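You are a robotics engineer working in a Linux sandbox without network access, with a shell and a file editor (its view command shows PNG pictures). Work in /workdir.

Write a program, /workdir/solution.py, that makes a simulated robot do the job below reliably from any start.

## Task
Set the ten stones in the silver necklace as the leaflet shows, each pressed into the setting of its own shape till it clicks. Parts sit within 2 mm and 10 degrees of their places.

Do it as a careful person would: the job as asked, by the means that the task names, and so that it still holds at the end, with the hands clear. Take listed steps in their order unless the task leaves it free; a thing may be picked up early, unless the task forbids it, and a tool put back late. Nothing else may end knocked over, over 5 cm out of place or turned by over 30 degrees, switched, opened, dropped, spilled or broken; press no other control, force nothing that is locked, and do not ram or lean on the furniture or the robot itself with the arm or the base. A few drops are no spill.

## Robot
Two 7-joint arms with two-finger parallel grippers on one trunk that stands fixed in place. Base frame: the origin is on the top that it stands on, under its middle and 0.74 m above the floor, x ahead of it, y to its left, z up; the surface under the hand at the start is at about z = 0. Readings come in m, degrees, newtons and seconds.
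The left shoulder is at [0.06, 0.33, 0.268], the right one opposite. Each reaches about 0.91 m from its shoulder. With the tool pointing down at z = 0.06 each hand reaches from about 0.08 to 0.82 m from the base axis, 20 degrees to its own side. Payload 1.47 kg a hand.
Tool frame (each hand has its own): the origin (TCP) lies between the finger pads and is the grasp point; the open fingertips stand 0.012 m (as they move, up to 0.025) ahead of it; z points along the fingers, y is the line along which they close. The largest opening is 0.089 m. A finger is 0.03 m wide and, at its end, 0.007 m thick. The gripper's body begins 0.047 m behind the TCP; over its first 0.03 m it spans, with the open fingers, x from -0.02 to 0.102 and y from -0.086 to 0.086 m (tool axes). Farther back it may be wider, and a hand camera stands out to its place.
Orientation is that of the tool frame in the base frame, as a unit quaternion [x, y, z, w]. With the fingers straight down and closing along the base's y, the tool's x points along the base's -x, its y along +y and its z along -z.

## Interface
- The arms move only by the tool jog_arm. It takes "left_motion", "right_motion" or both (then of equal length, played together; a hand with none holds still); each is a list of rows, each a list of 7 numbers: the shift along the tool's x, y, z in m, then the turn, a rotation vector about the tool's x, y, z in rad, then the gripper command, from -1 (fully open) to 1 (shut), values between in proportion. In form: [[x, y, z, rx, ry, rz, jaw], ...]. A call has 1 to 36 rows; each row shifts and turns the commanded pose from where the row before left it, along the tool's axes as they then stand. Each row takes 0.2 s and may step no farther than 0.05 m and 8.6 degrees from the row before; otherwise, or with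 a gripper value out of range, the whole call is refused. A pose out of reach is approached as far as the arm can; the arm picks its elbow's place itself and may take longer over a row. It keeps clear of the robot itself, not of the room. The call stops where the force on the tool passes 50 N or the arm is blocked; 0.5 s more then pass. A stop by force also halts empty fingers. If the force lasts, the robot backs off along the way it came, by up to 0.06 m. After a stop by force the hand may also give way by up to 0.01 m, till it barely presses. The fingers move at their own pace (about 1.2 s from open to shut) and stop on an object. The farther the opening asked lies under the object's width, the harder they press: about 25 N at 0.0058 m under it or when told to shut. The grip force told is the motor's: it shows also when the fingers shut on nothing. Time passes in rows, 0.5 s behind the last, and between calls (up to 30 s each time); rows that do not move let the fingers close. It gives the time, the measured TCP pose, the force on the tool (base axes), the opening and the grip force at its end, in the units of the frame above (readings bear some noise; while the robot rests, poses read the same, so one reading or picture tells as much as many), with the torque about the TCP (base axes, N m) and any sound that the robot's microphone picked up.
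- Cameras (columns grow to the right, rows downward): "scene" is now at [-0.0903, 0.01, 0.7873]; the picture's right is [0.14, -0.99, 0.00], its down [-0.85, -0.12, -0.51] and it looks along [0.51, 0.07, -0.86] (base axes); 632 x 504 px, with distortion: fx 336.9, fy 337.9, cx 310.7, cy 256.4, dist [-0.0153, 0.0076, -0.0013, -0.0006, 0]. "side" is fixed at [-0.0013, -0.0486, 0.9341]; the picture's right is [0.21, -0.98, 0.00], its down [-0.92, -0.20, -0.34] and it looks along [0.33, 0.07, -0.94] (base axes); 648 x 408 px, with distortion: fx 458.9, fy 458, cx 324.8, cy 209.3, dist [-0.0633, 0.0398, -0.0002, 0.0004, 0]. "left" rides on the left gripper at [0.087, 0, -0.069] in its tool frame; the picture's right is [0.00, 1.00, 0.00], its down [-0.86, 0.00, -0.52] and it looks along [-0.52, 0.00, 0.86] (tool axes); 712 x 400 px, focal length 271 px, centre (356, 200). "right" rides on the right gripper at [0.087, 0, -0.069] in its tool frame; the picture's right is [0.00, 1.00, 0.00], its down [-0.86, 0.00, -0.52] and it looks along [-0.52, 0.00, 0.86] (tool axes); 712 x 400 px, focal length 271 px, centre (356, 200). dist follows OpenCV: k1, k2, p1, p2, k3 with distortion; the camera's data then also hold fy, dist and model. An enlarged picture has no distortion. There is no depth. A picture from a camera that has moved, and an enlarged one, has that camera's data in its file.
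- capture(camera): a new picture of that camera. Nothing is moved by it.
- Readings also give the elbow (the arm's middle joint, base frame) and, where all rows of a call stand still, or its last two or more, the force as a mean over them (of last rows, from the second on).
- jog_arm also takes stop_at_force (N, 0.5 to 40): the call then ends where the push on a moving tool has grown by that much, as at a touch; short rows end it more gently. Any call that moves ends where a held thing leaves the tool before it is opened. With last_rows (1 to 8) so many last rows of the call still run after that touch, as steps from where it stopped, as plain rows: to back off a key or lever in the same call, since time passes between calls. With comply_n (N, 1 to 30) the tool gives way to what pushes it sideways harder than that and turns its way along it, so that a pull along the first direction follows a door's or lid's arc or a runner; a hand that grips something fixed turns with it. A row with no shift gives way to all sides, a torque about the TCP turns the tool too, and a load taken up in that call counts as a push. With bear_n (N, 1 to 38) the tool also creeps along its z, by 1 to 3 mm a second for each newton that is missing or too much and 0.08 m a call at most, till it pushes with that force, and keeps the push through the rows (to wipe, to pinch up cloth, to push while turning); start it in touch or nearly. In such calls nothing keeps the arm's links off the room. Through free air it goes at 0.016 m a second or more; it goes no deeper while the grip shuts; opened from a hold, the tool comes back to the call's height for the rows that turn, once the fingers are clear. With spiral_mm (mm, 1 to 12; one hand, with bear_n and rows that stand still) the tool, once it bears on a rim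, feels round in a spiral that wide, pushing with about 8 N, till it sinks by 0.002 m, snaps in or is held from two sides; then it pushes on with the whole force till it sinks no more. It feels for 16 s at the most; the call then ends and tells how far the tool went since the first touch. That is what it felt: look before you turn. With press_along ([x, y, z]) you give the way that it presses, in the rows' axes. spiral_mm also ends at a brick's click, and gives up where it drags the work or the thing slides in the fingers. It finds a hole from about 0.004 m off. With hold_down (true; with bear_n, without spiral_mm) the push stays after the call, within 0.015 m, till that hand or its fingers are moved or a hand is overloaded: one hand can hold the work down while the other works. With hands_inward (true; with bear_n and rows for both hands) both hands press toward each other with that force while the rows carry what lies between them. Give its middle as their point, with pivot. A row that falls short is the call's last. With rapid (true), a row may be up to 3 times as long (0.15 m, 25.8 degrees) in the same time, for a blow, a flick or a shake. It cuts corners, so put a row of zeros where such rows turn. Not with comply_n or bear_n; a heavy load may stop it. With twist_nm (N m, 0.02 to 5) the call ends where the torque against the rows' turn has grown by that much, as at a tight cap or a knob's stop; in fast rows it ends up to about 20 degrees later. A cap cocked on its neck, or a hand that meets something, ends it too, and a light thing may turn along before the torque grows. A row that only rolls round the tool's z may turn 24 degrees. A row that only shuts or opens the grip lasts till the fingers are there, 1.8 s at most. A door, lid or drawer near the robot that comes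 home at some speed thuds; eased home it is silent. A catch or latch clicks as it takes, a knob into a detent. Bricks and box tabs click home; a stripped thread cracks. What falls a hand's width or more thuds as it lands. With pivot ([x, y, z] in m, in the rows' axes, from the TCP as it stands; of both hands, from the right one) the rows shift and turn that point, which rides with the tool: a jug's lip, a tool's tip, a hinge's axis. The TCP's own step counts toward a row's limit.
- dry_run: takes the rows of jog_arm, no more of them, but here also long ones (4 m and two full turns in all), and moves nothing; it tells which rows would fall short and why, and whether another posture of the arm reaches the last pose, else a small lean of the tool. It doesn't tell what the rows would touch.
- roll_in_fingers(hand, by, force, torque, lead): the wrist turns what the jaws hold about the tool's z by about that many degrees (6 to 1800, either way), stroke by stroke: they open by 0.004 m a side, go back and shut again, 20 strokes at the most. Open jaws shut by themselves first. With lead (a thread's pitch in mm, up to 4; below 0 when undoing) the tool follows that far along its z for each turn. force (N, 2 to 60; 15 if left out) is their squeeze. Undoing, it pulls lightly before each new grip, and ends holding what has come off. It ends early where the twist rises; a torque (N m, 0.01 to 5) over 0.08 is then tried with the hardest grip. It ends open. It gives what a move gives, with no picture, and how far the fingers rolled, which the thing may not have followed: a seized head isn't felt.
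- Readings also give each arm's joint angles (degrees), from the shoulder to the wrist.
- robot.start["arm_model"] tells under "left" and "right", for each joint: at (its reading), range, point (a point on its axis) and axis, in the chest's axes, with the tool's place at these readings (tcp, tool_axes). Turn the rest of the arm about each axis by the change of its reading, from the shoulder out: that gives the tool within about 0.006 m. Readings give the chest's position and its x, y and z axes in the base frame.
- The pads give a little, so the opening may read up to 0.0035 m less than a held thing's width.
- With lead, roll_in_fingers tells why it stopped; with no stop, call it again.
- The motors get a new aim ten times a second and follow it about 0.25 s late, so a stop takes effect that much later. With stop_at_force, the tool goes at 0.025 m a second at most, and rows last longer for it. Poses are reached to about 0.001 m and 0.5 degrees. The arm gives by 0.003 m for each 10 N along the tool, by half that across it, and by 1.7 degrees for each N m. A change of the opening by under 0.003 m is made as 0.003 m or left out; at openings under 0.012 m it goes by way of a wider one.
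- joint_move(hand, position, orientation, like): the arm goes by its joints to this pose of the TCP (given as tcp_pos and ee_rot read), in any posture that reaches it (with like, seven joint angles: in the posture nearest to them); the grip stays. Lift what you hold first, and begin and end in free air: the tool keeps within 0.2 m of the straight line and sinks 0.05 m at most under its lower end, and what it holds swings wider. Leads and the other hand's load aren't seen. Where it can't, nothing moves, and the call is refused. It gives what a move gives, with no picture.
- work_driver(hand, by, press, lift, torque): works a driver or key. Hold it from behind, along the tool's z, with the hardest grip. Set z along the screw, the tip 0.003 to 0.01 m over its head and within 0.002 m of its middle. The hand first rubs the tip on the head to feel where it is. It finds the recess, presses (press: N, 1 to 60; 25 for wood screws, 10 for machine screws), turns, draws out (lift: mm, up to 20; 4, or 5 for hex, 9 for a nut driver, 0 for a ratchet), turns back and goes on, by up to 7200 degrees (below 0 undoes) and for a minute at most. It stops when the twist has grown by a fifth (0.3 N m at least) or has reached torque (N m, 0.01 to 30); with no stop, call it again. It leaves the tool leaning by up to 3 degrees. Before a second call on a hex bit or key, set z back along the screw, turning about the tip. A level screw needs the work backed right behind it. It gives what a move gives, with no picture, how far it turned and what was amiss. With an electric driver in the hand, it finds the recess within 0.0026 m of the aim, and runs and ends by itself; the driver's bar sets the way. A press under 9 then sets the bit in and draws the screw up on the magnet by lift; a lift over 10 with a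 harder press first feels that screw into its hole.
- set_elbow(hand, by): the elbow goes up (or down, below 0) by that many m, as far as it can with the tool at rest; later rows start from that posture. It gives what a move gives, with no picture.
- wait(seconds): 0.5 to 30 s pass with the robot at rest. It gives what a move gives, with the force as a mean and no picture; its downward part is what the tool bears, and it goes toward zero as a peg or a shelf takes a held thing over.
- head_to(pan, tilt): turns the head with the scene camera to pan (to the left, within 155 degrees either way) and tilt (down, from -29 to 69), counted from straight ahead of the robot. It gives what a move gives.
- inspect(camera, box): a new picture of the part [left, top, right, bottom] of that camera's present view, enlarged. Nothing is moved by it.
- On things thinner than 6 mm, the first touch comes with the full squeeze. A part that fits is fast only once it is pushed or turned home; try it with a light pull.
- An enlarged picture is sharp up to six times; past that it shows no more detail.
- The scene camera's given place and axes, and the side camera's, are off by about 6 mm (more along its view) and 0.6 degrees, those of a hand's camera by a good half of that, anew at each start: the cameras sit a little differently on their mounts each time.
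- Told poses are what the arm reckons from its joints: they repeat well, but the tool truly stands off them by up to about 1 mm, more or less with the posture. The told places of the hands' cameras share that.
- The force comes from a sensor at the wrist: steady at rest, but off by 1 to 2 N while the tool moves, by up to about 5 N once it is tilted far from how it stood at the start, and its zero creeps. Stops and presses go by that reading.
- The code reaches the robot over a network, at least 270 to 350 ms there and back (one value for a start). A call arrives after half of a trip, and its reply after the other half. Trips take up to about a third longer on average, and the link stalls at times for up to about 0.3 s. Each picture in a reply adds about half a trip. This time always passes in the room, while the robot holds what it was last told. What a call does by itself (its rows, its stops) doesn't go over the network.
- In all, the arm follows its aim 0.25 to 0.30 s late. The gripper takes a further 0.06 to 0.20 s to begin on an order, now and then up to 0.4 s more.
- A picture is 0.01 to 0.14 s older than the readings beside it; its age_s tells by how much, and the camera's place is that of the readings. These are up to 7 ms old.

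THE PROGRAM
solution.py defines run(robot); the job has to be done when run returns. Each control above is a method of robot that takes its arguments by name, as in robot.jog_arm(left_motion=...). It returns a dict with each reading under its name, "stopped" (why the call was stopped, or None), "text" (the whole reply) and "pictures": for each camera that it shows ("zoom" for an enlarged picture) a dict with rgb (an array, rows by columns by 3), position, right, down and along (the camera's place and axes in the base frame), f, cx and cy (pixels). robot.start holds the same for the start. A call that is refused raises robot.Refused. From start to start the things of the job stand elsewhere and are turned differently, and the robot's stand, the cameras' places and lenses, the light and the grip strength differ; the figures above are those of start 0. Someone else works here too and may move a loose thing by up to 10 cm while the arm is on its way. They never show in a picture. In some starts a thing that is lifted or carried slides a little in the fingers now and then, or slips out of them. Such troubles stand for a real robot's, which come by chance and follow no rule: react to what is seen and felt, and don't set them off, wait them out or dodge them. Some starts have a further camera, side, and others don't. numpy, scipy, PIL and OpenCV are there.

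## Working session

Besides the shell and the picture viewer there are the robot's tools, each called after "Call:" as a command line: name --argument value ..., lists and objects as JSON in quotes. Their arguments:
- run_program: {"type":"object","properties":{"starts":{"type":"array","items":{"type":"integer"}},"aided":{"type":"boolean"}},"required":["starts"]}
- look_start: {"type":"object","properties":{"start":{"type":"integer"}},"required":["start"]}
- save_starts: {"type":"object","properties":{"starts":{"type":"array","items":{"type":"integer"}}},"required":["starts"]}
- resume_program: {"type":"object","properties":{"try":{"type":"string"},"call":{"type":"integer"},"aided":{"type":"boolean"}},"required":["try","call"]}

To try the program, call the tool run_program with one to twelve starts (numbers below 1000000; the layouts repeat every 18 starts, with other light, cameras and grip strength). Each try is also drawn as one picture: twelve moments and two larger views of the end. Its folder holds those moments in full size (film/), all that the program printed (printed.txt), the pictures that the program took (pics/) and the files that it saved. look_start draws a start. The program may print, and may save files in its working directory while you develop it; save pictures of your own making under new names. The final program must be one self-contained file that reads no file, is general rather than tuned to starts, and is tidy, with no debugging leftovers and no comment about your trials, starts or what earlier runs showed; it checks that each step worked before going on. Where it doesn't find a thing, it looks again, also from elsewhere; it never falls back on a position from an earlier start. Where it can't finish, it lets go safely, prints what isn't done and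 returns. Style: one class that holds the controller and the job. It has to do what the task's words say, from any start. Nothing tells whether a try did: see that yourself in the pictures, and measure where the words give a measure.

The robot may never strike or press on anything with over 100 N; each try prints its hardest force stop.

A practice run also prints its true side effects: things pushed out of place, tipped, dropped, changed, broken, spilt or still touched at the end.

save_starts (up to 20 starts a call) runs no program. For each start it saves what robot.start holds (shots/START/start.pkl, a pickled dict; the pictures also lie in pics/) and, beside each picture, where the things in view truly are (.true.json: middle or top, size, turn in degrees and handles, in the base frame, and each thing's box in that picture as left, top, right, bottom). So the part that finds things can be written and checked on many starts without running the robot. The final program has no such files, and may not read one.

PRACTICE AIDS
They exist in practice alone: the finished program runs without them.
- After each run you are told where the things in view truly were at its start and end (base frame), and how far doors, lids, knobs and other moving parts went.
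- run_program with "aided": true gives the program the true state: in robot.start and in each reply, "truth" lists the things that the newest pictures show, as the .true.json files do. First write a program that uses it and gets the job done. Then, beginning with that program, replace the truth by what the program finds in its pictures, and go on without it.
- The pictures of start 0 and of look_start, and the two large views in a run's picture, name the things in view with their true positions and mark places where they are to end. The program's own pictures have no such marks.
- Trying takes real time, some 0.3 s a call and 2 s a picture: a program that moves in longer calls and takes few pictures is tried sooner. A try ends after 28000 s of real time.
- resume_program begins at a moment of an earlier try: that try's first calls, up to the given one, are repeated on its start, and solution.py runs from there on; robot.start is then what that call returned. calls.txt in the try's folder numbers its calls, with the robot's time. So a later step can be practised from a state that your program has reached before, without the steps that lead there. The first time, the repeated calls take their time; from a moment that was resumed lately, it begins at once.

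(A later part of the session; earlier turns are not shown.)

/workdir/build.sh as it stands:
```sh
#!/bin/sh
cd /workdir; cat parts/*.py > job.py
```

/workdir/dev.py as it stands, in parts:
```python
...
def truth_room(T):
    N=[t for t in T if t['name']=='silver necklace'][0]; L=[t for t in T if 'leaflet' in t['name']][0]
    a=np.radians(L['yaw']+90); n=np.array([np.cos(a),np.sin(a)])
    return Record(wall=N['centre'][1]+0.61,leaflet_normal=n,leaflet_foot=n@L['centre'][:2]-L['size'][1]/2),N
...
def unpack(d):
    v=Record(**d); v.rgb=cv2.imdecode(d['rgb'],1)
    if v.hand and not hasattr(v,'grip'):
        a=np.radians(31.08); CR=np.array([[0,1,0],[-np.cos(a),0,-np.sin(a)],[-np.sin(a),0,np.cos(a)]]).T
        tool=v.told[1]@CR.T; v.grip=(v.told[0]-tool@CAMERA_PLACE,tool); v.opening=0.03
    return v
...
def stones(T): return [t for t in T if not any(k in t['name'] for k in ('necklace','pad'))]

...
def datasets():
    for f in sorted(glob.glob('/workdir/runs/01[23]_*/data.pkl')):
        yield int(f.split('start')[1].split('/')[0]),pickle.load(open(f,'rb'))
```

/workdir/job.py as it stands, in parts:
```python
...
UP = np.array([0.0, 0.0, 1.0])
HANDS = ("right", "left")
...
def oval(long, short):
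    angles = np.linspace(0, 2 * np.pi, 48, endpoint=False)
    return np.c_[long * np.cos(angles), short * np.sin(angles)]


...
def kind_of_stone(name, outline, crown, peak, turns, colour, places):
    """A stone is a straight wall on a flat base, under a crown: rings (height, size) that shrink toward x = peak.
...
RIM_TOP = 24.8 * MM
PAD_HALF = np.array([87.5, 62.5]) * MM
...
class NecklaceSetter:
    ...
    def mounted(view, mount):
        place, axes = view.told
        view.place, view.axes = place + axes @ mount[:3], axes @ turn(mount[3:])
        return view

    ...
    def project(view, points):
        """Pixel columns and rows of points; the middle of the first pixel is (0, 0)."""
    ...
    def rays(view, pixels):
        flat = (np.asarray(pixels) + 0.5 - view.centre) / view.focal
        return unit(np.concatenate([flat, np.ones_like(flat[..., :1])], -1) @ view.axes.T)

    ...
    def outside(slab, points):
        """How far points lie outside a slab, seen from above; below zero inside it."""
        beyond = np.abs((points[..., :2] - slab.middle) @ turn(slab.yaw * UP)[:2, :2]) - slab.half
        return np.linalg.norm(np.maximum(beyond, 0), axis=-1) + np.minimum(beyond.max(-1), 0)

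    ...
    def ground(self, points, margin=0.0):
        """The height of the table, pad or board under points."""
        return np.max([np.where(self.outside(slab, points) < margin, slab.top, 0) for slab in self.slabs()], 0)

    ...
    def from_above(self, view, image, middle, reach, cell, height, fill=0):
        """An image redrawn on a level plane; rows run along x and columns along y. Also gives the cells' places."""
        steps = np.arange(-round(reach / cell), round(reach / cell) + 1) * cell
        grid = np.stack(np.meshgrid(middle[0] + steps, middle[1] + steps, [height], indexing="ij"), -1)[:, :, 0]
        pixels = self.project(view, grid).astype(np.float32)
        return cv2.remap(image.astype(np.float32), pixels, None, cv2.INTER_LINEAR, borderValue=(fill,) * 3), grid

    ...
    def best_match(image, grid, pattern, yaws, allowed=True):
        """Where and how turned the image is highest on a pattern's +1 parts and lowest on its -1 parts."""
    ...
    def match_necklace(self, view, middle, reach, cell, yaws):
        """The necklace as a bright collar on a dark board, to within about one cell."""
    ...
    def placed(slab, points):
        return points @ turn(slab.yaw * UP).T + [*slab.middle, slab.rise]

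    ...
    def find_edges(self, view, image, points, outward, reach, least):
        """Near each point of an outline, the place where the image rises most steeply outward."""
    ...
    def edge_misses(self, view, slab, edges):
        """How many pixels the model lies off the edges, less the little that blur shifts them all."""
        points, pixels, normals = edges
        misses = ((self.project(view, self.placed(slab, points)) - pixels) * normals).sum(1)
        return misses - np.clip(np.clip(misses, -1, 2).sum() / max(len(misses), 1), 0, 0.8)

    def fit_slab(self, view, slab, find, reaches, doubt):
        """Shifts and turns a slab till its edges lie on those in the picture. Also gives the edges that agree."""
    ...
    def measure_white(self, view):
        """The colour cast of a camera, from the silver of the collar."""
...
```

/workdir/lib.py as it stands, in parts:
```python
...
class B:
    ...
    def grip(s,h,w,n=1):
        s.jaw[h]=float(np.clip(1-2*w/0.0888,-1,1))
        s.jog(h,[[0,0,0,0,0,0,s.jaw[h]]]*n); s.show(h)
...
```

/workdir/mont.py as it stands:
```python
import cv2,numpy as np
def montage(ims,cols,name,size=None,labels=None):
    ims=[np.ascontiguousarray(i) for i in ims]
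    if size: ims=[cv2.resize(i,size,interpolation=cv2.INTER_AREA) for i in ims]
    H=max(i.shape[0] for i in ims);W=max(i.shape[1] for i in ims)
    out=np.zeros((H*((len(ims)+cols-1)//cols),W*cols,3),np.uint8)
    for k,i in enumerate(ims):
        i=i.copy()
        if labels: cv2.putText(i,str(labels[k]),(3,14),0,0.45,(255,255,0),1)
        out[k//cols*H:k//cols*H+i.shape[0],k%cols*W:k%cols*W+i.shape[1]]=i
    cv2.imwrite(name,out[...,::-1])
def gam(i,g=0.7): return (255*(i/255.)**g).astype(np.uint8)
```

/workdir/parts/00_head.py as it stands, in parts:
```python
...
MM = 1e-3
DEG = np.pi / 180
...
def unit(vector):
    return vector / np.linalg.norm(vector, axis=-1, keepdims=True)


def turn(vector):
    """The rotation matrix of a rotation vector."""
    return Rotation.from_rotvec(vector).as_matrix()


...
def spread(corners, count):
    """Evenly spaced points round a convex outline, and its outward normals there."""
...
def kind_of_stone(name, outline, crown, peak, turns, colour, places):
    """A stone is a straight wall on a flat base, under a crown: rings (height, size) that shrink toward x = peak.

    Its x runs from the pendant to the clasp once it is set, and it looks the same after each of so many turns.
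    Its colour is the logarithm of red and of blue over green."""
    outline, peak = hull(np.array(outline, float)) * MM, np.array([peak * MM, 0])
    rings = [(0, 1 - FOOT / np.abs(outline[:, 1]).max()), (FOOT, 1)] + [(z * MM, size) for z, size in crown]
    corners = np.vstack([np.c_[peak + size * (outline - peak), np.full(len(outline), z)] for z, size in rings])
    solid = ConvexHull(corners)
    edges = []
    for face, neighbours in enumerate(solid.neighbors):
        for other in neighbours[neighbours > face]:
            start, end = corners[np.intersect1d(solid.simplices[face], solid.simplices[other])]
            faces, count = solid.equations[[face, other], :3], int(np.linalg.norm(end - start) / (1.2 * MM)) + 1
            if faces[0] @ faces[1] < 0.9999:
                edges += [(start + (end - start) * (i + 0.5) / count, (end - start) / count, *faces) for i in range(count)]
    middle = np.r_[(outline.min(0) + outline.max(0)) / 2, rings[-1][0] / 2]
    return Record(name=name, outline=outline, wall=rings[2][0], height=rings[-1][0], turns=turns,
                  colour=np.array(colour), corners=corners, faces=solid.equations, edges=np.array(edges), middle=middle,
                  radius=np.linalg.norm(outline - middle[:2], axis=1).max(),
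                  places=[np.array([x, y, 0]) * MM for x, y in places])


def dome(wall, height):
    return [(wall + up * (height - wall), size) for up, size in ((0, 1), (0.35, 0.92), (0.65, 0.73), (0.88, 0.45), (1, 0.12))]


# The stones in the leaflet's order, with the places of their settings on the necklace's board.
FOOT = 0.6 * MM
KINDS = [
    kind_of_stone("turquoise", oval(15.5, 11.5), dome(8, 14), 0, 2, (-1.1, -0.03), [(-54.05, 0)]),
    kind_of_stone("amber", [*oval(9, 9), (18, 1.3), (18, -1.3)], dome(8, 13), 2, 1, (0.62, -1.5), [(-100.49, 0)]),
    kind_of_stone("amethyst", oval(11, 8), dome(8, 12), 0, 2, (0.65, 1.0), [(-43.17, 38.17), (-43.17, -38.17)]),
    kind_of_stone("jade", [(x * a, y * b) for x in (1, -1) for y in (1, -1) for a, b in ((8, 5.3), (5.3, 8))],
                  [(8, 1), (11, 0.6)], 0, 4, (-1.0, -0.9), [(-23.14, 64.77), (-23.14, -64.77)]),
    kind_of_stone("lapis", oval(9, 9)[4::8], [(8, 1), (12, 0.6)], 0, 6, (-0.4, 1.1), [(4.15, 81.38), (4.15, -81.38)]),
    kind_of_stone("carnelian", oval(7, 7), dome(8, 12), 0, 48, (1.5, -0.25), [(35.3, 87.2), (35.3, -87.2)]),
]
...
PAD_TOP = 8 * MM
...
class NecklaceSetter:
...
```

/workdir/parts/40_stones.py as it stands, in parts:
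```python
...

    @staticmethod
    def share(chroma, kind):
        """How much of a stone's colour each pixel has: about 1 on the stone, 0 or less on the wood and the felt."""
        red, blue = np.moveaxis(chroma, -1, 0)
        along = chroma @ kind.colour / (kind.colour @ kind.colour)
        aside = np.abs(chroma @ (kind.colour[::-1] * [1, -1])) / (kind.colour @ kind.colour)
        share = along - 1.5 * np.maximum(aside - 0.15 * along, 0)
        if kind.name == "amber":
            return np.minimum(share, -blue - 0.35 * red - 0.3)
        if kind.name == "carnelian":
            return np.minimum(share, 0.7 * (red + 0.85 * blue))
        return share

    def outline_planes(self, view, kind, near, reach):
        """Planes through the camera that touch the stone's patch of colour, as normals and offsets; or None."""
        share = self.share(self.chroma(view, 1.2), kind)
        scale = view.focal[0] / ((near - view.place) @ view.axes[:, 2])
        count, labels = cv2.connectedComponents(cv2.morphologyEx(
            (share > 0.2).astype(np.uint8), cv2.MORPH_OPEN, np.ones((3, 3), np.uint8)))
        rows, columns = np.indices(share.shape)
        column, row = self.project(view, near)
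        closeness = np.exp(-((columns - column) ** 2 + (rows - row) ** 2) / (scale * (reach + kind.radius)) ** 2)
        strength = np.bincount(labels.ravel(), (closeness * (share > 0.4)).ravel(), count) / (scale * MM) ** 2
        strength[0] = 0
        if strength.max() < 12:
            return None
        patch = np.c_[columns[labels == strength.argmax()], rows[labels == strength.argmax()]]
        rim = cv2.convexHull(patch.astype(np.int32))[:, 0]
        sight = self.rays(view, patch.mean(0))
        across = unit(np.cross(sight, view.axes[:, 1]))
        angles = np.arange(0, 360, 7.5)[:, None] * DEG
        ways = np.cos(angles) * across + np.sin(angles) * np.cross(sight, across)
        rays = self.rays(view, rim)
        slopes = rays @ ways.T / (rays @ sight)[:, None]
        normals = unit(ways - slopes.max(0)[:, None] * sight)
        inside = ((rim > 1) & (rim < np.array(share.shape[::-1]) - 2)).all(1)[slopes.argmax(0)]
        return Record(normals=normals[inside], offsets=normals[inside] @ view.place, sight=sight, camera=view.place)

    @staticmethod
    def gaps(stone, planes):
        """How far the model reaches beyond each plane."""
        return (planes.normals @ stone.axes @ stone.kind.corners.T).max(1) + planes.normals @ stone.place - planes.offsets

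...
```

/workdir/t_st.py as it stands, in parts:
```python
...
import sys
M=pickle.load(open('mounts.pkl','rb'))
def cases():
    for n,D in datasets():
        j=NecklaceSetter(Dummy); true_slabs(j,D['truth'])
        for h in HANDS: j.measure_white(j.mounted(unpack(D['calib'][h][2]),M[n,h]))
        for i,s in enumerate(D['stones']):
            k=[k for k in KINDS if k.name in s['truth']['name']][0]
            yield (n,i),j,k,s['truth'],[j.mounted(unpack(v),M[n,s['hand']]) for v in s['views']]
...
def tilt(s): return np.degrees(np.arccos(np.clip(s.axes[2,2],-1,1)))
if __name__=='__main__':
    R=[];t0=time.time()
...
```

View /workdir/v/a.png

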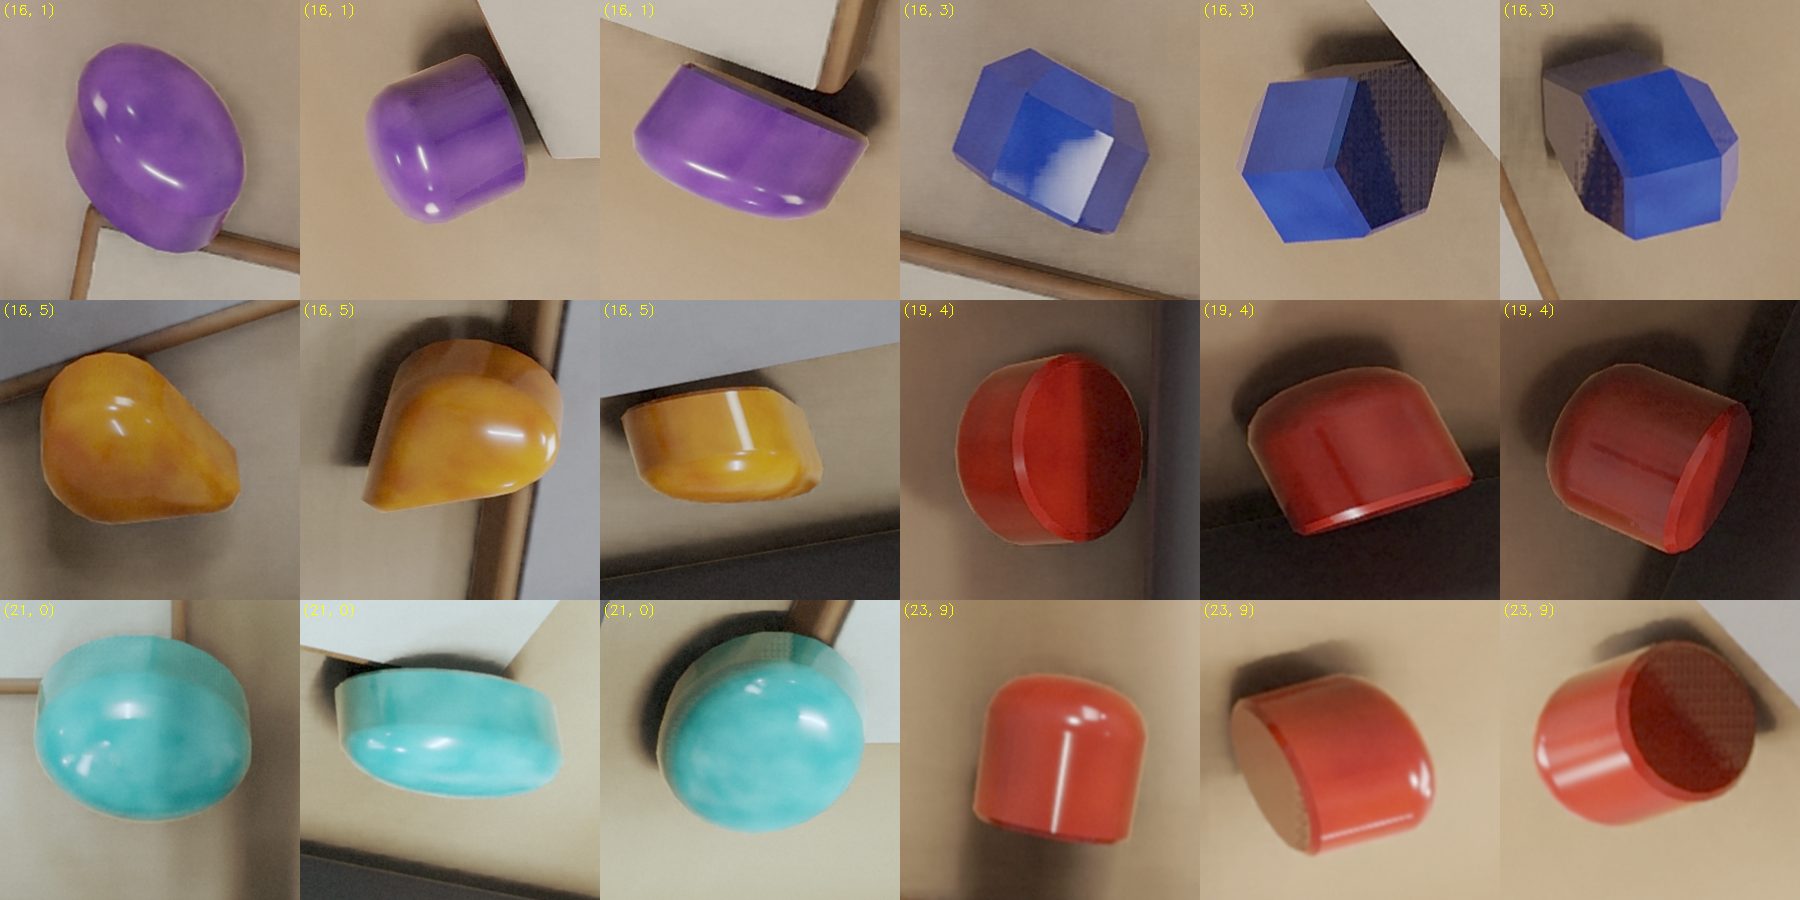

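```bash
cd /workdir; python3 - <<'EOF'
s=open('parts/40_stones.py').read()
a=s.index('    @staticmethod\n    def gaps(')
s=s[:a]+'''    @staticmethod
    def shifted(stone, change):
        """The stone after a shift and a turn about its middle."""
        axes = turn(change[3:6]) @ stone.axes
        place = stone.place + change[:3] + (stone.axes - axes) @ stone.kind.middle
        return Record(kind=stone.kind, place=place, axes=axes)

    @staticmethod
    def middle(stone):
        return stone.place + stone.axes @ stone.kind.middle

    @staticmethod
    def solid(stone):
        return stone.place + stone.kind.corners @ stone.axes.T

    @staticmethod
    def extents(kind, axes, planes):
        """How far the whole stone reaches along each plane's normal, and how far its well-lit faces do."""
        reaches = planes.normals @ axes @ kind.corners.T
        facing = kind.faces[:, :3] @ axes.T
        lit = kind.triangles[(facing[:, 2] > 0.3) & (facing @ planes.sight < -0.3)].ravel()
        return reaches.max(1), reaches[:, np.unique(lit)].max(1, initial=-0.005)

    @staticmethod
    def patch_misses(whole, lit):
        """Faces that are seen at a glance or lie in shade lose their colour: a patch may end anywhere between."""
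        def soft(gap, size):
            return size * np.sqrt(np.log1p((gap / size) ** 2)) / (0.4 * MM)
        return np.concatenate([soft(np.minimum(whole, 0), 0.8 * MM) + soft(np.maximum(lit, 0), 0.5 * MM),
                               0.5 * soft(np.maximum(whole, 0), 0.3 * MM)], -1) * 0.5

    def rest_miss(self, stone):
        """How far the stone's lowest point is from the table or a pad, in parts of what may be expected."""
        lowest = self.solid(stone)[:, 2].min()
        return min((lowest - level for level in (0, PAD_TOP)), key=abs) / (0.5 * MM)

    def gradients(self, view):
        """The products of the slopes of a picture's log colours, summed over its channels."""
        logs = np.log(cv2.GaussianBlur(view.rgb.astype(np.float32), (0, 0), 1.3) + 8)
        down, right = np.gradient(logs, axis=(0, 1))
        return [(a * b).sum(2) for a, b in ((right, right), (right, down), (down, down))]

    def stone_edges(self, view, stone, reach):
        """The picture's edges nearest to the stone's outline and creases, and how strong they are."""
        points, steps, one, other = stone.kind.edges.transpose(1, 0, 2)
        sight = unit((view.place - stone.place) @ stone.axes - points)
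        one_faces, other_faces = (one * sight).sum(1), (other * sight).sum(1)
        sharp = ((one * other).sum(1) < 0.85) | (np.abs(points[:, 2] - stone.kind.wall) < 1e-6)
        crease = sharp & (np.minimum(one_faces, other_faces) > 0.15) & (np.abs(points[:, 2] - FOOT / 2) > FOOT / 4)
        shown = (one_faces * other_faces < 0) | crease
        points, world = points[shown], stone.place + points[shown] @ stone.axes.T
        pixels = self.project(view, world)
        along = self.project(view, world + steps[shown] @ stone.axes.T) - pixels
        normals = unit(along[:, ::-1] * [1, -1] + 1e-9)
        scale = view.focal[0] / ((stone.place - view.place) @ view.axes[:, 2])
        offsets = np.linspace(-1.5, 1.5, 31) * reach * scale
        lines = (pixels[:, None] + offsets[:, None] * normals[:, None]).transpose(2, 0, 1)[::-1]
        xx, xy, yy = (map_coordinates(product, lines, order=1) for product in view.gradients)
        x, y = normals.T[..., None]
        across = np.maximum(x * x * xx + 2 * x * y * xy + y * y * yy, 0)
        strength = np.tanh(np.maximum(np.sqrt(across) - np.sqrt(np.abs(xx + yy - across)), 0) / 0.06)
        strength *= np.exp(-0.5 * (offsets / (reach * scale)) ** 2)
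        best = strength.argmax(1)
        lengths = np.linalg.norm(along, axis=1) / (scale * MM)
        return Record(points=points, pixels=pixels + offsets[best, None] * normals, normals=normals / scale,
                      strength=strength.max(1), lengths=lengths)

    def fit_stone(self, stone, views, doubt, reaches, slack=0.3 * MM, resting=True):
        """The pose near this one that fits the colour patches and then the edges, within the given doubt.

        Each view may be off by about the slack. The result's misfit tells how well all of that agrees."""
        doubt = np.r_[doubt, np.full(3 * len(views), slack)]

        def trials(guess):
            change = guess * doubt
            return [self.shifted(stone, change[:6] + np.r_[give, 0, 0, 0]) for give in change[6:].reshape(-1, 3)]

        def misses(guess, edges):
            parts = [guess, [np.arcsinh(self.rest_miss(self.shifted(stone, guess * doubt))) * 2 * resting]]
            for trial, view in zip(trials(guess), views):
                base = view.planes.normals @ trial.place - view.planes.offsets
                whole, lit = self.extents(stone.kind, trial.axes, view.planes)
                parts.append(self.patch_misses(base + whole, base + lit))
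            for trial, view, found in zip(trials(guess), views, edges):
                off = self.project(view, trial.place + found.points @ trial.axes.T) - found.pixels
                off = (off * found.normals).sum(1) / (0.2 * MM)
                parts.append(0.6 * np.sqrt(found.strength * found.lengths * np.log1p(off ** 2)) * np.sign(off))
            return np.concatenate(parts)
        guess = least_squares(misses, np.zeros(len(doubt)), args=([],), max_nfev=12, ftol=1e-3).x
        for reach in reaches:
            edges = [self.stone_edges(view, trial, reach) for trial, view in zip(trials(guess), views)]
            guess = least_squares(misses, guess, args=(edges,), max_nfev=5, ftol=1e-3).x
        edges = [self.stone_edges(view, trial, 0.2 * MM) for trial, view in zip(trials(guess), views)]
        fitted = self.shifted(stone, guess * doubt)
        fitted.support = np.mean([np.average(found.strength, weights=found.lengths) for found in edges])
        fitted.patch = (misses(guess, []) ** 2).sum() / len(views)
        fitted.misfit = fitted.patch + 40 * (1 - fitted.support)
        fitted.trials = trials(guess)
        return fitted

    def likely_poses(self, kind, views):
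        """The best pose for each way that a stone may lie, from upright to upside down."""
        normals = np.vstack([view.planes.normals for view in views])
        offsets = np.concatenate([view.planes.offsets for view in views])
        rolls = np.arange(0, 360 / kind.turns, 15)
        poses = []
        for tilts in ([0], [20, 35], [50, 65], [90], [115, 135, 155], [180]):
            angles = [(heading, tilt, roll) for tilt in tilts for heading in range(0, 360, 15) for roll in rolls]
            axes = Rotation.from_euler("ZYZ", angles[:len(angles) if np.sin(tilts[0] * DEG) > 0.1 else 24 * len(rolls)],
                                       degrees=True).as_matrix()
            whole, lit = np.array([np.hstack([self.extents(kind, each, view.planes) for view in views])
                                   for each in axes]).transpose(1, 0, 2) - offsets
            places = -(whole + lit) / 2 @ np.linalg.pinv(normals).T
            for _ in range(8):
                base = places @ normals.T
                places -= (np.minimum(base + whole, 0) + np.maximum(base + lit, 0)) @ np.linalg.pinv(normals).T
            base = places @ normals.T
            best = (self.patch_misses(base + whole, base + lit) ** 2).sum(1).argmin()
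            rough = Record(kind=kind, place=places[best], axes=axes[best])
            poses.append(self.fit_stone(rough, views, np.r_[[0.01] * 3, [0.3] * 3], np.array([0.8, 0.5, 0.3]) * MM))
        return poses

'''
open('parts/40_stones.py','w').write(s)
s=open('parts/00_head.py').read()
s=s.replace("faces=solid.equations, edges","faces=solid.equations, triangles=solid.simplices, edges")
open('parts/00_head.py','w').write(s)
s=open('t_st.py').read()
a=s.index("if __name__")
s=s[:a]+'''def prep(j,k,t,V):
    for v in V: v.planes=j.outline_planes(v,k,np.array(t['centre']),0.01); v.gradients=j.gradients(v)
    return all(v.planes for v in V)
def work(part):
    R=[]
    for i,(key,j,k,t,V) in enumerate(cases()):
        if i%2!=part or (len(sys.argv)>1 and not eval(sys.argv[1])): continue
        c=np.array(t['centre']); V=V[1:4]
        if not prep(j,k,t,V): continue
        P=j.likely_poses(k,V); b=min(P,key=lambda p:p.misfit)
        other=[p for p in P if abs(tilt(p)-tilt(b))>25]; o=min(other,key=lambda p:p.misfit) if other else b
        R.append((key,k.name,t,(tilt(b),b.misfit,b.support,b.patch,tilt(o),o.misfit,o.support,o.patch),b.place,b.axes,j.middle(b)-c))
    return R
if __name__=='__main__':
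    import multiprocessing as mp; t0=time.time()
    R=sorted(sum(mp.Pool(2).map(work,[0,1]),[]),key=lambda r:r[0])
    for key,name,t,f,p,a,e in R:
        if abs(f[0]-t['tilt'])>6 or f[5]<f[1]+4: print(key,name,'true',t['tilt'],'got %.0f (%.1f %.2f %.1f) next %.0f (%.1f %.2f %.1f)'%f,(e/MM).round(1))
    if len(sys.argv)<2: pickle.dump(R,open('fits.pkl','wb'))
    print(len(R),time.time()-t0)
    for k in KINDS:
        Q=[r for r in R if r[1]==k.name]
        if Q: print(k.name,'support',np.percentile([r[3][2] for r in Q],[0,50]).round(2),'patch',np.percentile([r[3][3] for r in Q],[50,100]).round(1),'tilterr',np.percentile([abs(r[3][0]-r[2]['tilt']) for r in Q],[50,90]).round(1),'z',np.percentile([r[6][2]/MM for r in Q],[10,50,90]).round(1))
'''
open('t_st.py','w').write(s)
EOF
./build.sh; export OMP_NUM_THREADS=1 OPENBLAS_NUM_THREADS=1; python3 t_st.py
```

```text
(31, 3) lapis true 43 got 36 (21.8 0.66 8.0) next 132 (28.3 0.52 9.0) [0.8 0.5 0. ]
(33, 4) carnelian true 180 got 179 (7.7 0.91 4.3) next 11 (9.2 0.85 3.2) [ 0.7  0.8 -0.5]
129 87.37797331809998
turquoise support [0.79 0.87] patch [4.8 8.5] tilterr [0.2 0.7] z [-0.6 -0.3  0. ]
amber support [0.8  0.87] patch [ 7.7 11.8] tilterr [0.6 1.1] z [0.1 0.3 0.5]
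amethyst support [0.81 0.87] patch [2.6 4.2] tilterr [0.7 2.2] z [-0.1  0.   0.2]
jade support [0.83 0.85] patch [4.  7.2] tilterr [0.7 1.4] z [-0.5 -0.3 -0.1]
lapis support [0.62 0.86] patch [ 4.5 12.2] tilterr [0.2 0.8] z [-0.2 -0.1  0. ]
carnelian support [0.79 0.9 ] patch [ 2.4 30.5] tilterr [0.3 1.4] z [-0.2 -0.1  0.3]
```

```bash
cd /workdir; export OMP_NUM_THREADS=1 OPENBLAS_NUM_THREADS=1; cat > t_shape.py <<'EOF'
from t_st import *
import job
F={r[0]:r for r in pickle.load(open('fits.pkl','rb'))}
def make(k,p):
    job.FOOT=p['foot']*MM; H=k.height/MM; o=k.outline/MM
    if k.name=='amber': o=[*oval(9,9),(p['tip'],p['tw']),(p['tip'],-p['tw'])]
    if k.name=='jade': o=[(x*a,y*b) for x in (1,-1) for y in (1,-1) for a,b in ((8,p['cut']),(p['cut'],8))]
    w=p['wall']
    crown=[(w,1),(H,p['top'])] if 'top' in p else [(w+u*(H-w),s) for u,s in ((0,1),(0.35,p['s1']),(0.65,p['s2']),(0.88,p['s3']),(1,p['s4']))]
    return kind_of_stone(k.name,o,crown,p.get('peak',0),k.turns,k.colour,[])
def opt(ki):
    k=KINDS[ki]; C=[]
    for key,j,kk,t,V in cases():
        if kk is k and key in F and key!=(31,3) and (t['tilt'] or len(C)<9):
            V=V[1:4]; prep(j,k,t,V); C.append((j,V,F[key][4],F[key][5]))
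    p=dict(foot=0.6,wall=8.0); st=dict(foot=0.2,wall=0.25,top=0.03,cut=0.2,tip=0.25,tw=0.25,peak=1,s1=0.02,s2=0.04,s3=0.06,s4=0.08)
    p.update(dict(top=0.6) if k.name in('jade','lapis') else dict(s1=0.92,s2=0.73,s3=0.45,s4=0.12))
    if k.name=='amber': p.update(tip=18,tw=1.3,peak=2)
    if k.name=='jade': p.update(cut=5.3)
    def f(p):
        kk=make(k,p); return np.mean([j.fit_stone(Record(kind=kk,place=pl,axes=ax),V,np.r_[[0.01]*3,[0.3]*3],[0.5*MM,0.3*MM]).misfit for j,V,pl,ax in C])
    best=b0=f(p)
    for rnd in range(3):
        for name in p:
            for sg in (1,-1):
                moved=False
                while True:
                    q=dict(p); q[name]+=sg*st[name]*(0.5 if rnd==2 else 1)
                    if q[name]<=0.01 or (name[0]=='s' and q[name]>=1): break
                    v=f(q)
                    if v<best-0.02: best,p,moved=v,q,True
                    else: break
                if moved: break
    print(k.name,len(C),round(b0,2),round(best,2),{a:round(b,2) for a,b in p.items()},flush=True)
import multiprocessing as mp
mp.Pool(2).map(opt,range(6),1)
EOF
timeout 570 python3 t_shape.py
```

```text
turquoise 9 11.82 10.43 {'foot': 0.1, 'wall': 7.5, 's1': 0.9, 's2': 0.73, 's3': 0.45, 's4': 0.12}
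amber 9 13.9 9.59 {'foot': 0.1, 'wall': 7.75, 's1': 0.91, 's2': 0.73, 's3': 0.51, 's4': 0.04, 'tip': 17.38, 'tw': 1.05, 'peak': 3}
jade 9 10.18 5.4 {'foot': 0.1, 'wall': 8.0, 'top': 0.63, 'cut': 5.6}
amethyst 13 8.71 7.92 {'foot': 0.4, 'wall': 8.12, 's1': 0.91, 's2': 0.77, 's3': 0.45, 's4': 0.12}
lapis 11 11.2 10.03 {'foot': 0.8, 'wall': 8.5, 'top': 0.61}
carnelian 15 9.45 8.69 {'foot': 0.4, 'wall': 8.25, 's1': 0.92, 's2': 0.75, 's3': 0.45, 's4': 0.12}
```

```bash
cd /workdir; export OMP_NUM_THREADS=1 OPENBLAS_NUM_THREADS=1; python3 - <<'EOF'
s=open('parts/00_head.py').read()
s=s.replace("FOOT = 0.6 * MM","FOOT = 0.3 * MM").replace("(0.35, 0.92), (0.65, 0.73), (0.88, 0.45)","(0.35, 0.91), (0.65, 0.74), (0.88, 0.46)")
s=s.replace("dome(8, 14)","dome(7.6, 14)").replace("(18, 1.3), (18, -1.3)], dome(8, 13), 2,","(17.7, 1), (17.7, -1)], dome(7.8, 13), 3,")
s=s.replace("((8, 5.3), (5.3, 8))","((8, 5.6), (5.6, 8))").replace("(11, 0.6)","(11, 0.62)").replace("[(8, 1), (12, 0.6)]","[(8.3, 1), (12, 0.62)]")
s=s.replace("oval(7, 7), dome(8, 12)","oval(7, 7), dome(8.2, 12)")
open('parts/00_head.py','w').write(s)
EOF
./build.sh; python3 t_st.py
cat > t_hover.py <<'EOF'
from t_st import *
F={r[0]:r for r in pickle.load(open('fits.pkl','rb'))}
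rng=np.random.default_rng(0); E=[]
for key,j,k,t,V in cases():
    if key not in F or len(V)<5: continue
    st=Record(kind=k,place=F[key][4],axes=F[key][5]); v=V[4]
    if not prep(j,k,t,[v]): print(key,k.name,'not seen'); continue
    s0=j.shifted(st,np.r_[rng.normal(size=2)*1.5*MM,0,0,0,rng.normal()*2*DEG])
    f=j.fit_stone(s0,[v],np.r_[3*MM,3*MM,0.05*MM,0.3*DEG,0.3*DEG,4*DEG],np.array([0.8,0.5,0.3])*MM,slack=0.05*MM,resting=False)
    e=np.r_[(j.middle(f)-j.middle(st))@v.grip[1]/MM,Rotation.from_matrix(f.axes@st.axes.T).as_rotvec()[2]/DEG*(k.turns<10),f.support,f.patch]; E.append(e)
    if abs(e[:2]).max()>1 or abs(e[3])>2.5 or f.support<0.6: print(key,k.name,t['tilt'],e.round(2))
print(np.percentile(E,[5,50,95],axis=0).round(2))
EOF
python3 t_hover.py
```

```text
(31, 3) lapis true 43 got 35 (26.0 0.61 10.3) next 135 (32.5 0.50 12.6) [0.9 0.5 0.1]
(33, 4) carnelian true 180 got 179 (6.9 0.93 4.1) next 8 (9.0 0.87 3.7) [ 0.7  0.8 -0.6]
129 80.37959694862366
turquoise support [0.79 0.88] patch [4.2 7.3] tilterr [0.4 0.9] z [-0.3 -0.1  0.2]
amber support [0.84 0.88] patch [5.6 8.5] tilterr [0.7 1.7] z [0.3 0.4 0.8]
amethyst support [0.83 0.88] patch [2.2 4.2] tilterr [0.9 1.8] z [-0.2  0.   0.3]
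jade support [0.87 0.9 ] patch [1.6 3.3] tilterr [0.5 0.9] z [-0.6 -0.4 -0.2]
lapis support [0.61 0.89] patch [ 4.8 15.3] tilterr [0.2 0.7] z [-0.4 -0.2 -0.1]
carnelian support [0.79 0.91] patch [ 2.4 29.1] tilterr [0.4 1.2] z [-0.3 -0.1  0.2]
(20, 7) amethyst 0 [ 0.15 -0.3   0.    2.79  0.88  3.83]
(26, 7) jade 0 [-0.04 -1.18 -0.   -0.16  0.89  2.49]
(26, 8) lapis 180 [ 1.01  0.57 -0.   -0.89  0.94  2.73]
(26, 9) carnelian 0 [-0.2  -1.    0.01  0.    0.89  1.04]
(27, 1) amethyst not seen
[[-0.43 -0.38 -0.   -1.11  0.79  0.89]
 [ 0.14  0.06  0.    0.    0.87  2.49]
 [ 0.74  0.46  0.    1.28  0.93  8.99]]
```

```bash
cd /workdir; export OMP_NUM_THREADS=1 OPENBLAS_NUM_THREADS=1; cat > parts/45_survey.py <<'EOF'
    # ------------------------------------------------------------------- the table

    def warmth(self, view, blur=0.8):
        """High on the wood; low on the felt, the board, the leaflet and the walls."""
        chroma = self.chroma(view, blur)
        return np.clip(chroma[..., 0] - chroma[..., 1], -0.1, 0.9)

    def measure_room(self, view):
        """The wall along the table's left edge and the foot of the leaflet, from the head's whole view."""
        warmth, grid = self.from_above(view, self.warmth(view), self.necklace.middle, 0.8, 4 * MM, 0)
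        grey, _ = self.from_above(view, view.rgb.mean(2), self.necklace.middle, 0.8, 4 * MM, 0)
        round_board = np.abs(self.outside(self.necklace, grid) - 0.1) < 0.08
        wood = warmth > 0.55 * np.percentile(warmth[round_board], 70)
        _, labels = cv2.connectedComponents(cv2.morphologyEx(wood.astype(np.uint8), cv2.MORPH_OPEN, np.ones((3, 3))))
        table = labels == np.bincount(labels[round_board & (labels > 0)]).argmax()
        ends = np.where(table, grid[..., 1], -np.inf).max(1)
        wall = np.percentile(ends[table.sum(1) > 40], 75)
        paper = ~wood & (grey > 0.6 * np.median(grey[table])) & (grid[..., 0] > self.necklace.middle[0] + 0.11)
        paper = cv2.morphologyEx(paper.astype(np.uint8), cv2.MORPH_OPEN, np.ones((3, 5))) > 0
        columns = np.flatnonzero(paper.any(0) & (np.abs(grid[0, :, 1] - self.necklace.middle[1]) < 0.4))
        feet = grid[paper.argmax(0)[columns], columns, :2]
        lines = []
        for normal in (np.array([np.cos(angle), np.sin(angle)]) for angle in np.arange(-15, 16) * DEG):
            ahead = feet @ normal
            near = (np.abs(ahead - ahead[:, None]) < 5 * MM) & (ahead < np.percentile(ahead, 20) + 0.06)
            lines.append((near.sum(1).max(), normal, ahead[near[near.sum(1).argmax()]].mean()))
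        _, normal, foot = max(lines, key=lambda line: line[0])
        self.room = Record(wall=wall, leaflet_normal=normal, leaflet_foot=foot - 3 * MM)

    def on_table(self, points):
        x, y = points[..., 0], points[..., 1]
        return ((points[..., :2] @ self.room.leaflet_normal < self.room.leaflet_foot)
                & (np.abs(y - self.necklace.middle[1]) < self.room.wall - self.necklace.middle[1] - 0.01)
                & (x > self.necklace.middle[0] - 0.38))

    @staticmethod
    def pad_pattern(points):
        beyond = (np.abs(points) - PAD_HALF).max(-1)
        return 1 * ((beyond > 0) & (beyond < 0.012)) - 1 * ((beyond < -0.003) & (beyond > -0.03))

    def pad_edges(self, view, pad, reach):
        felt = (PAD_HALF - 2 * MM) * [[1, 1], [-1, 1], [-1, -1], [1, -1]]
        edge, normals = spread(felt, 160)
        points, outward = np.c_[edge, np.full(160, PAD_TOP)], np.c_[normals, np.zeros(160)] @ turn(pad.yaw * UP).T
        found, pixels, normals = self.find_edges(view, self.warmth(view), self.placed(pad, points), outward, reach, 0.025)
        return points[found], pixels, normals

    def fit_pad(self, view, pad):
        return self.fit_slab(view, pad, self.pad_edges, np.array([6, 3, 1.5]) * MM,
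                             np.array([4 * MM, 4 * MM, 0.01 * MM, 2 * DEG]))[0]

    def match_pad(self, view, middle):
        warmth, grid = self.from_above(view, self.warmth(view), middle, 0.3, 3 * MM, PAD_TOP, np.nan)
        level = np.nan_to_num(warmth - 0.6 * np.nanpercentile(warmth, 80))
        allowed = self.on_table(grid + [0.06, 0, 0]) & (self.outside(self.necklace, grid) > 0.05)
        score, middle, yaw = self.best_match(level, grid, self.pad_pattern, np.arange(-90, 90, 3) * DEG, allowed)
        self.last = score
        if score < 0.15:
            return []
        return [self.fit_pad(view, Record(middle=middle, yaw=yaw, half=PAD_HALF, top=PAD_TOP, rise=0.0))]

    def spot_stones(self, view):
        """The stones that a picture shows outside the finished settings: their kinds and rough middles."""
        chroma, spots = self.chroma(view, 1.0), []
        for kind in KINDS:
            share = self.share(chroma, kind)
            count, labels, sizes, centres = cv2.connectedComponentsWithStats((share > 0.3).astype(np.uint8))
            strong = np.bincount(labels[share > 0.45], minlength=count)
            for label in np.flatnonzero(strong[1:] >= 8) + 1:
                ray = self.rays(view, centres[label])
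                at = view.place + ray * (0.012 - view.place[2]) / min(ray[2], -0.05)
                at = view.place + ray * (self.ground(at) + 0.007 - view.place[2]) / min(ray[2], -0.05)
                cell = ((at - view.place) @ view.axes[:, 2] / view.focal[0]) ** 2 * (ray @ view.axes[:, 2])
                area = sizes[label, cv2.CC_STAT_AREA] * cell / kind.radius ** 2
                if 0.4 < area < 9 and self.on_table(at) and not any(
                        setting.done and setting.kind is kind and np.linalg.norm((self.mouth(setting) - at)[:2]) < 0.02
                        for setting in self.settings):
                    spots.append(Record(kind=kind, at=at, area=area))
        return self.merged(sorted(spots, key=lambda spot: -spot.area))

    @staticmethod
    def merged(spots):
        """The spots without those that repeat an earlier one."""
        kept = []
        for spot in spots:
            if not any(other.kind is spot.kind and np.linalg.norm(other.at - spot.at) < 0.015 for other in kept):
                kept.append(spot)
        return kept

    def mouth(self, setting):
        return self.placed(self.necklace, setting.place + RIM_TOP * UP)

EOF
./build.sh
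cat > t_sur.py <<'EOF'
from dev import *
M=pickle.load(open('mounts.pkl','rb')); PE=[]
for n,D in datasets():
    j=NecklaceSetter(Dummy); T=D['truth']; R,N=truth_room(T); N=np.array(N['centre'][:2]); t0=time.time()
    out=[]
    for v in (unpack(D['start']),unpack(D['scene'][2])):
        j.necklace=j.match_necklace(v,np.array([0.35,0.0]),0.3,4*MM,np.arange(-180,180,5)*DEG); j.measure_white(v)
        v.place=v.place+np.r_[N-j.necklace.middle,0]; sh=N-j.necklace.middle; j.necklace.middle=N
        j.measure_room(v); r=j.room; p=np.array([0.5,N[1]])
        out+=['wall %.0f'%((r.wall-R.wall)/MM),'foot %.0f %.0f'%(((r.leaflet_foot-p@r.leaflet_normal)-(R.leaflet_foot-p@R.leaflet_normal))/MM,np.degrees(r.leaflet_normal[1]-R.leaflet_normal[1]))]
    V=[unpack(v) for v in D['scene'][:2]]; j.pads=[]; sp=[]
    for v,dy in zip(V,(0.24,-0.24)):
        v.place=v.place+np.r_[sh,0]; j.pads+=j.match_pad(v,N+[0,dy]); out.append('%.2f'%j.last)
    TP=sorted([t for t in T if 'pad' in t['name']],key=lambda t:-t['centre'][1])
    for p,t in zip(j.pads,TP): out.append(str(np.r_[(p.middle-t['centre'][:2])/MM,p.yaw/DEG-t['yaw']-90].round(0)))
    sp=j.merged(sum((j.spot_stones(v) for v in V),[]))
    d=[min((np.linalg.norm(s.at[:2]-t['centre'][:2]) for s in sp if s.kind.name in t['name']),default=1) for t in stones(T)]
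    print(n,*out,len(sp),'maxd %.0f'%(max(d)/MM),'minarea %.1f'%min(s.area for s in sp),round(time.time()-t0,1))
    for h in HANDS: j.measure_white(j.mounted(unpack(D['calib'][h][2]),M[n,h]))
    for s in D['stones']:
        v=j.mounted(unpack(s['views'][0]),M[n,s['hand']]); c=np.array(s['truth']['centre']); i=int(c[1]<N[1]); t=TP[i]
        p=j.fit_pad(v,j.pads[i]); tp=Record(middle=np.array(t['centre'][:2]),yaw=np.radians(t['yaw']+90),half=PAD_HALF)
        e=j.pad_edges(v,p,1.5*MM); m=j.edge_misses(v,p,e)
        if abs(j.outside(tp,c))<0.03: PE.append(((j.outside(p,c)-j.outside(tp,c))/MM,len(m),np.median(m),np.median(abs(m))))
print(np.percentile(PE,[0,5,50,95,100],axis=0).round(2))
EOF
python3 t_sur.py
```

```text
16 wall 6 foot 1 1 wall 6 foot 1 1 0.36 0.50 [-1.  2.  1.] [0. 1. 0.] 10 maxd 3 minarea 2.0 1.2
19 wall 2 foot 2 -1 wall 2 foot 2 -1 0.43 0.50 [3. 0. 0.] [-0. -1. -0.] 10 maxd 5 minarea 1.3 1.2
20 wall 2 foot 2 1 wall 2 foot 3 1 0.32 0.40 [-2. -0.  1.] [3. 2. 1.] 10 maxd 5 minarea 1.4 1.3
21 wall 6 foot 2 -2 wall 6 foot 3 -2 0.31 0.36 [ 2.  1. -1.] [-5.  4.  0.] 10 maxd 8 minarea 1.5 1.2
22 wall 2 foot 3 0 wall 2 foot 2 -1 0.35 0.47 [-2. -1.  0.] [-2.  1. -0.] 10 maxd 3 minarea 1.4 1.1
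23 wall 2 foot 4 0 wall 2 foot 4 -1 0.41 0.45 [ 0.  1. -0.] [ 0. -0.  0.] 10 maxd 1 minarea 1.3 1.1
26 wall -2 foot 5 0 wall -2 foot 5 0 0.32 0.39 [-0. -2. -0.] [ 2. -3. -0.] 10 maxd 9 minarea 1.7 1.2
27 wall -2 foot -2 -1 wall -2 foot -2 -1 0.42 0.60 [ 1. -0.  0.] [1. 2. 0.] 10 maxd 2 minarea 1.3 1.2
28 wall -10 foot -3 0 wall -10 foot -3 0 0.35 0.47 [-1. -2. -0.] [-2.  6.  0.] 10 maxd 7 minarea 1.5 1.1
31 wall -6 foot -3 1 wall -6 foot -1 0 0.46 0.55 [-3. -3.  0.] [1. 1. 1.] 10 maxd 6 minarea 1.4 1.1
32 wall 6 foot 6 -1 wall 6 foot 6 -1 0.34 0.46 [0. 2. 0.] [2. 1. 0.] 10 maxd 7 minarea 1.5 1.2
33 wall -2 foot -0 -2 wall -2 foot 7 0 0.39 0.49 [ 2. -2. -1.] [ 2. -1. -0.] 10 maxd 4 minarea 1.5 1.3
35 wall -10 foot -4 0 wall -10 foot -3 1 0.28 0.46 [-43. 139. -59.] [0. 5. 0.] 9 maxd 483 minarea 1.2 1.2
[[ -9.78   0.      nan    nan]
 [ -1.87  15.6     nan    nan]
 [ -0.39  88.      nan    nan]
 [  1.17 120.      nan    nan]
 [151.29 128.      nan    nan]]
numpy/_core/fromnumeric.py:3860: RuntimeWarning: Mean of empty slice.
  return _methods._mean(a, axis=axis, dtype=dtype,
numpy/_core/_methods.py:144: RuntimeWarning: invalid value encountered in scalar divide
  ret = ret.dtype.type(ret / rcount)
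```

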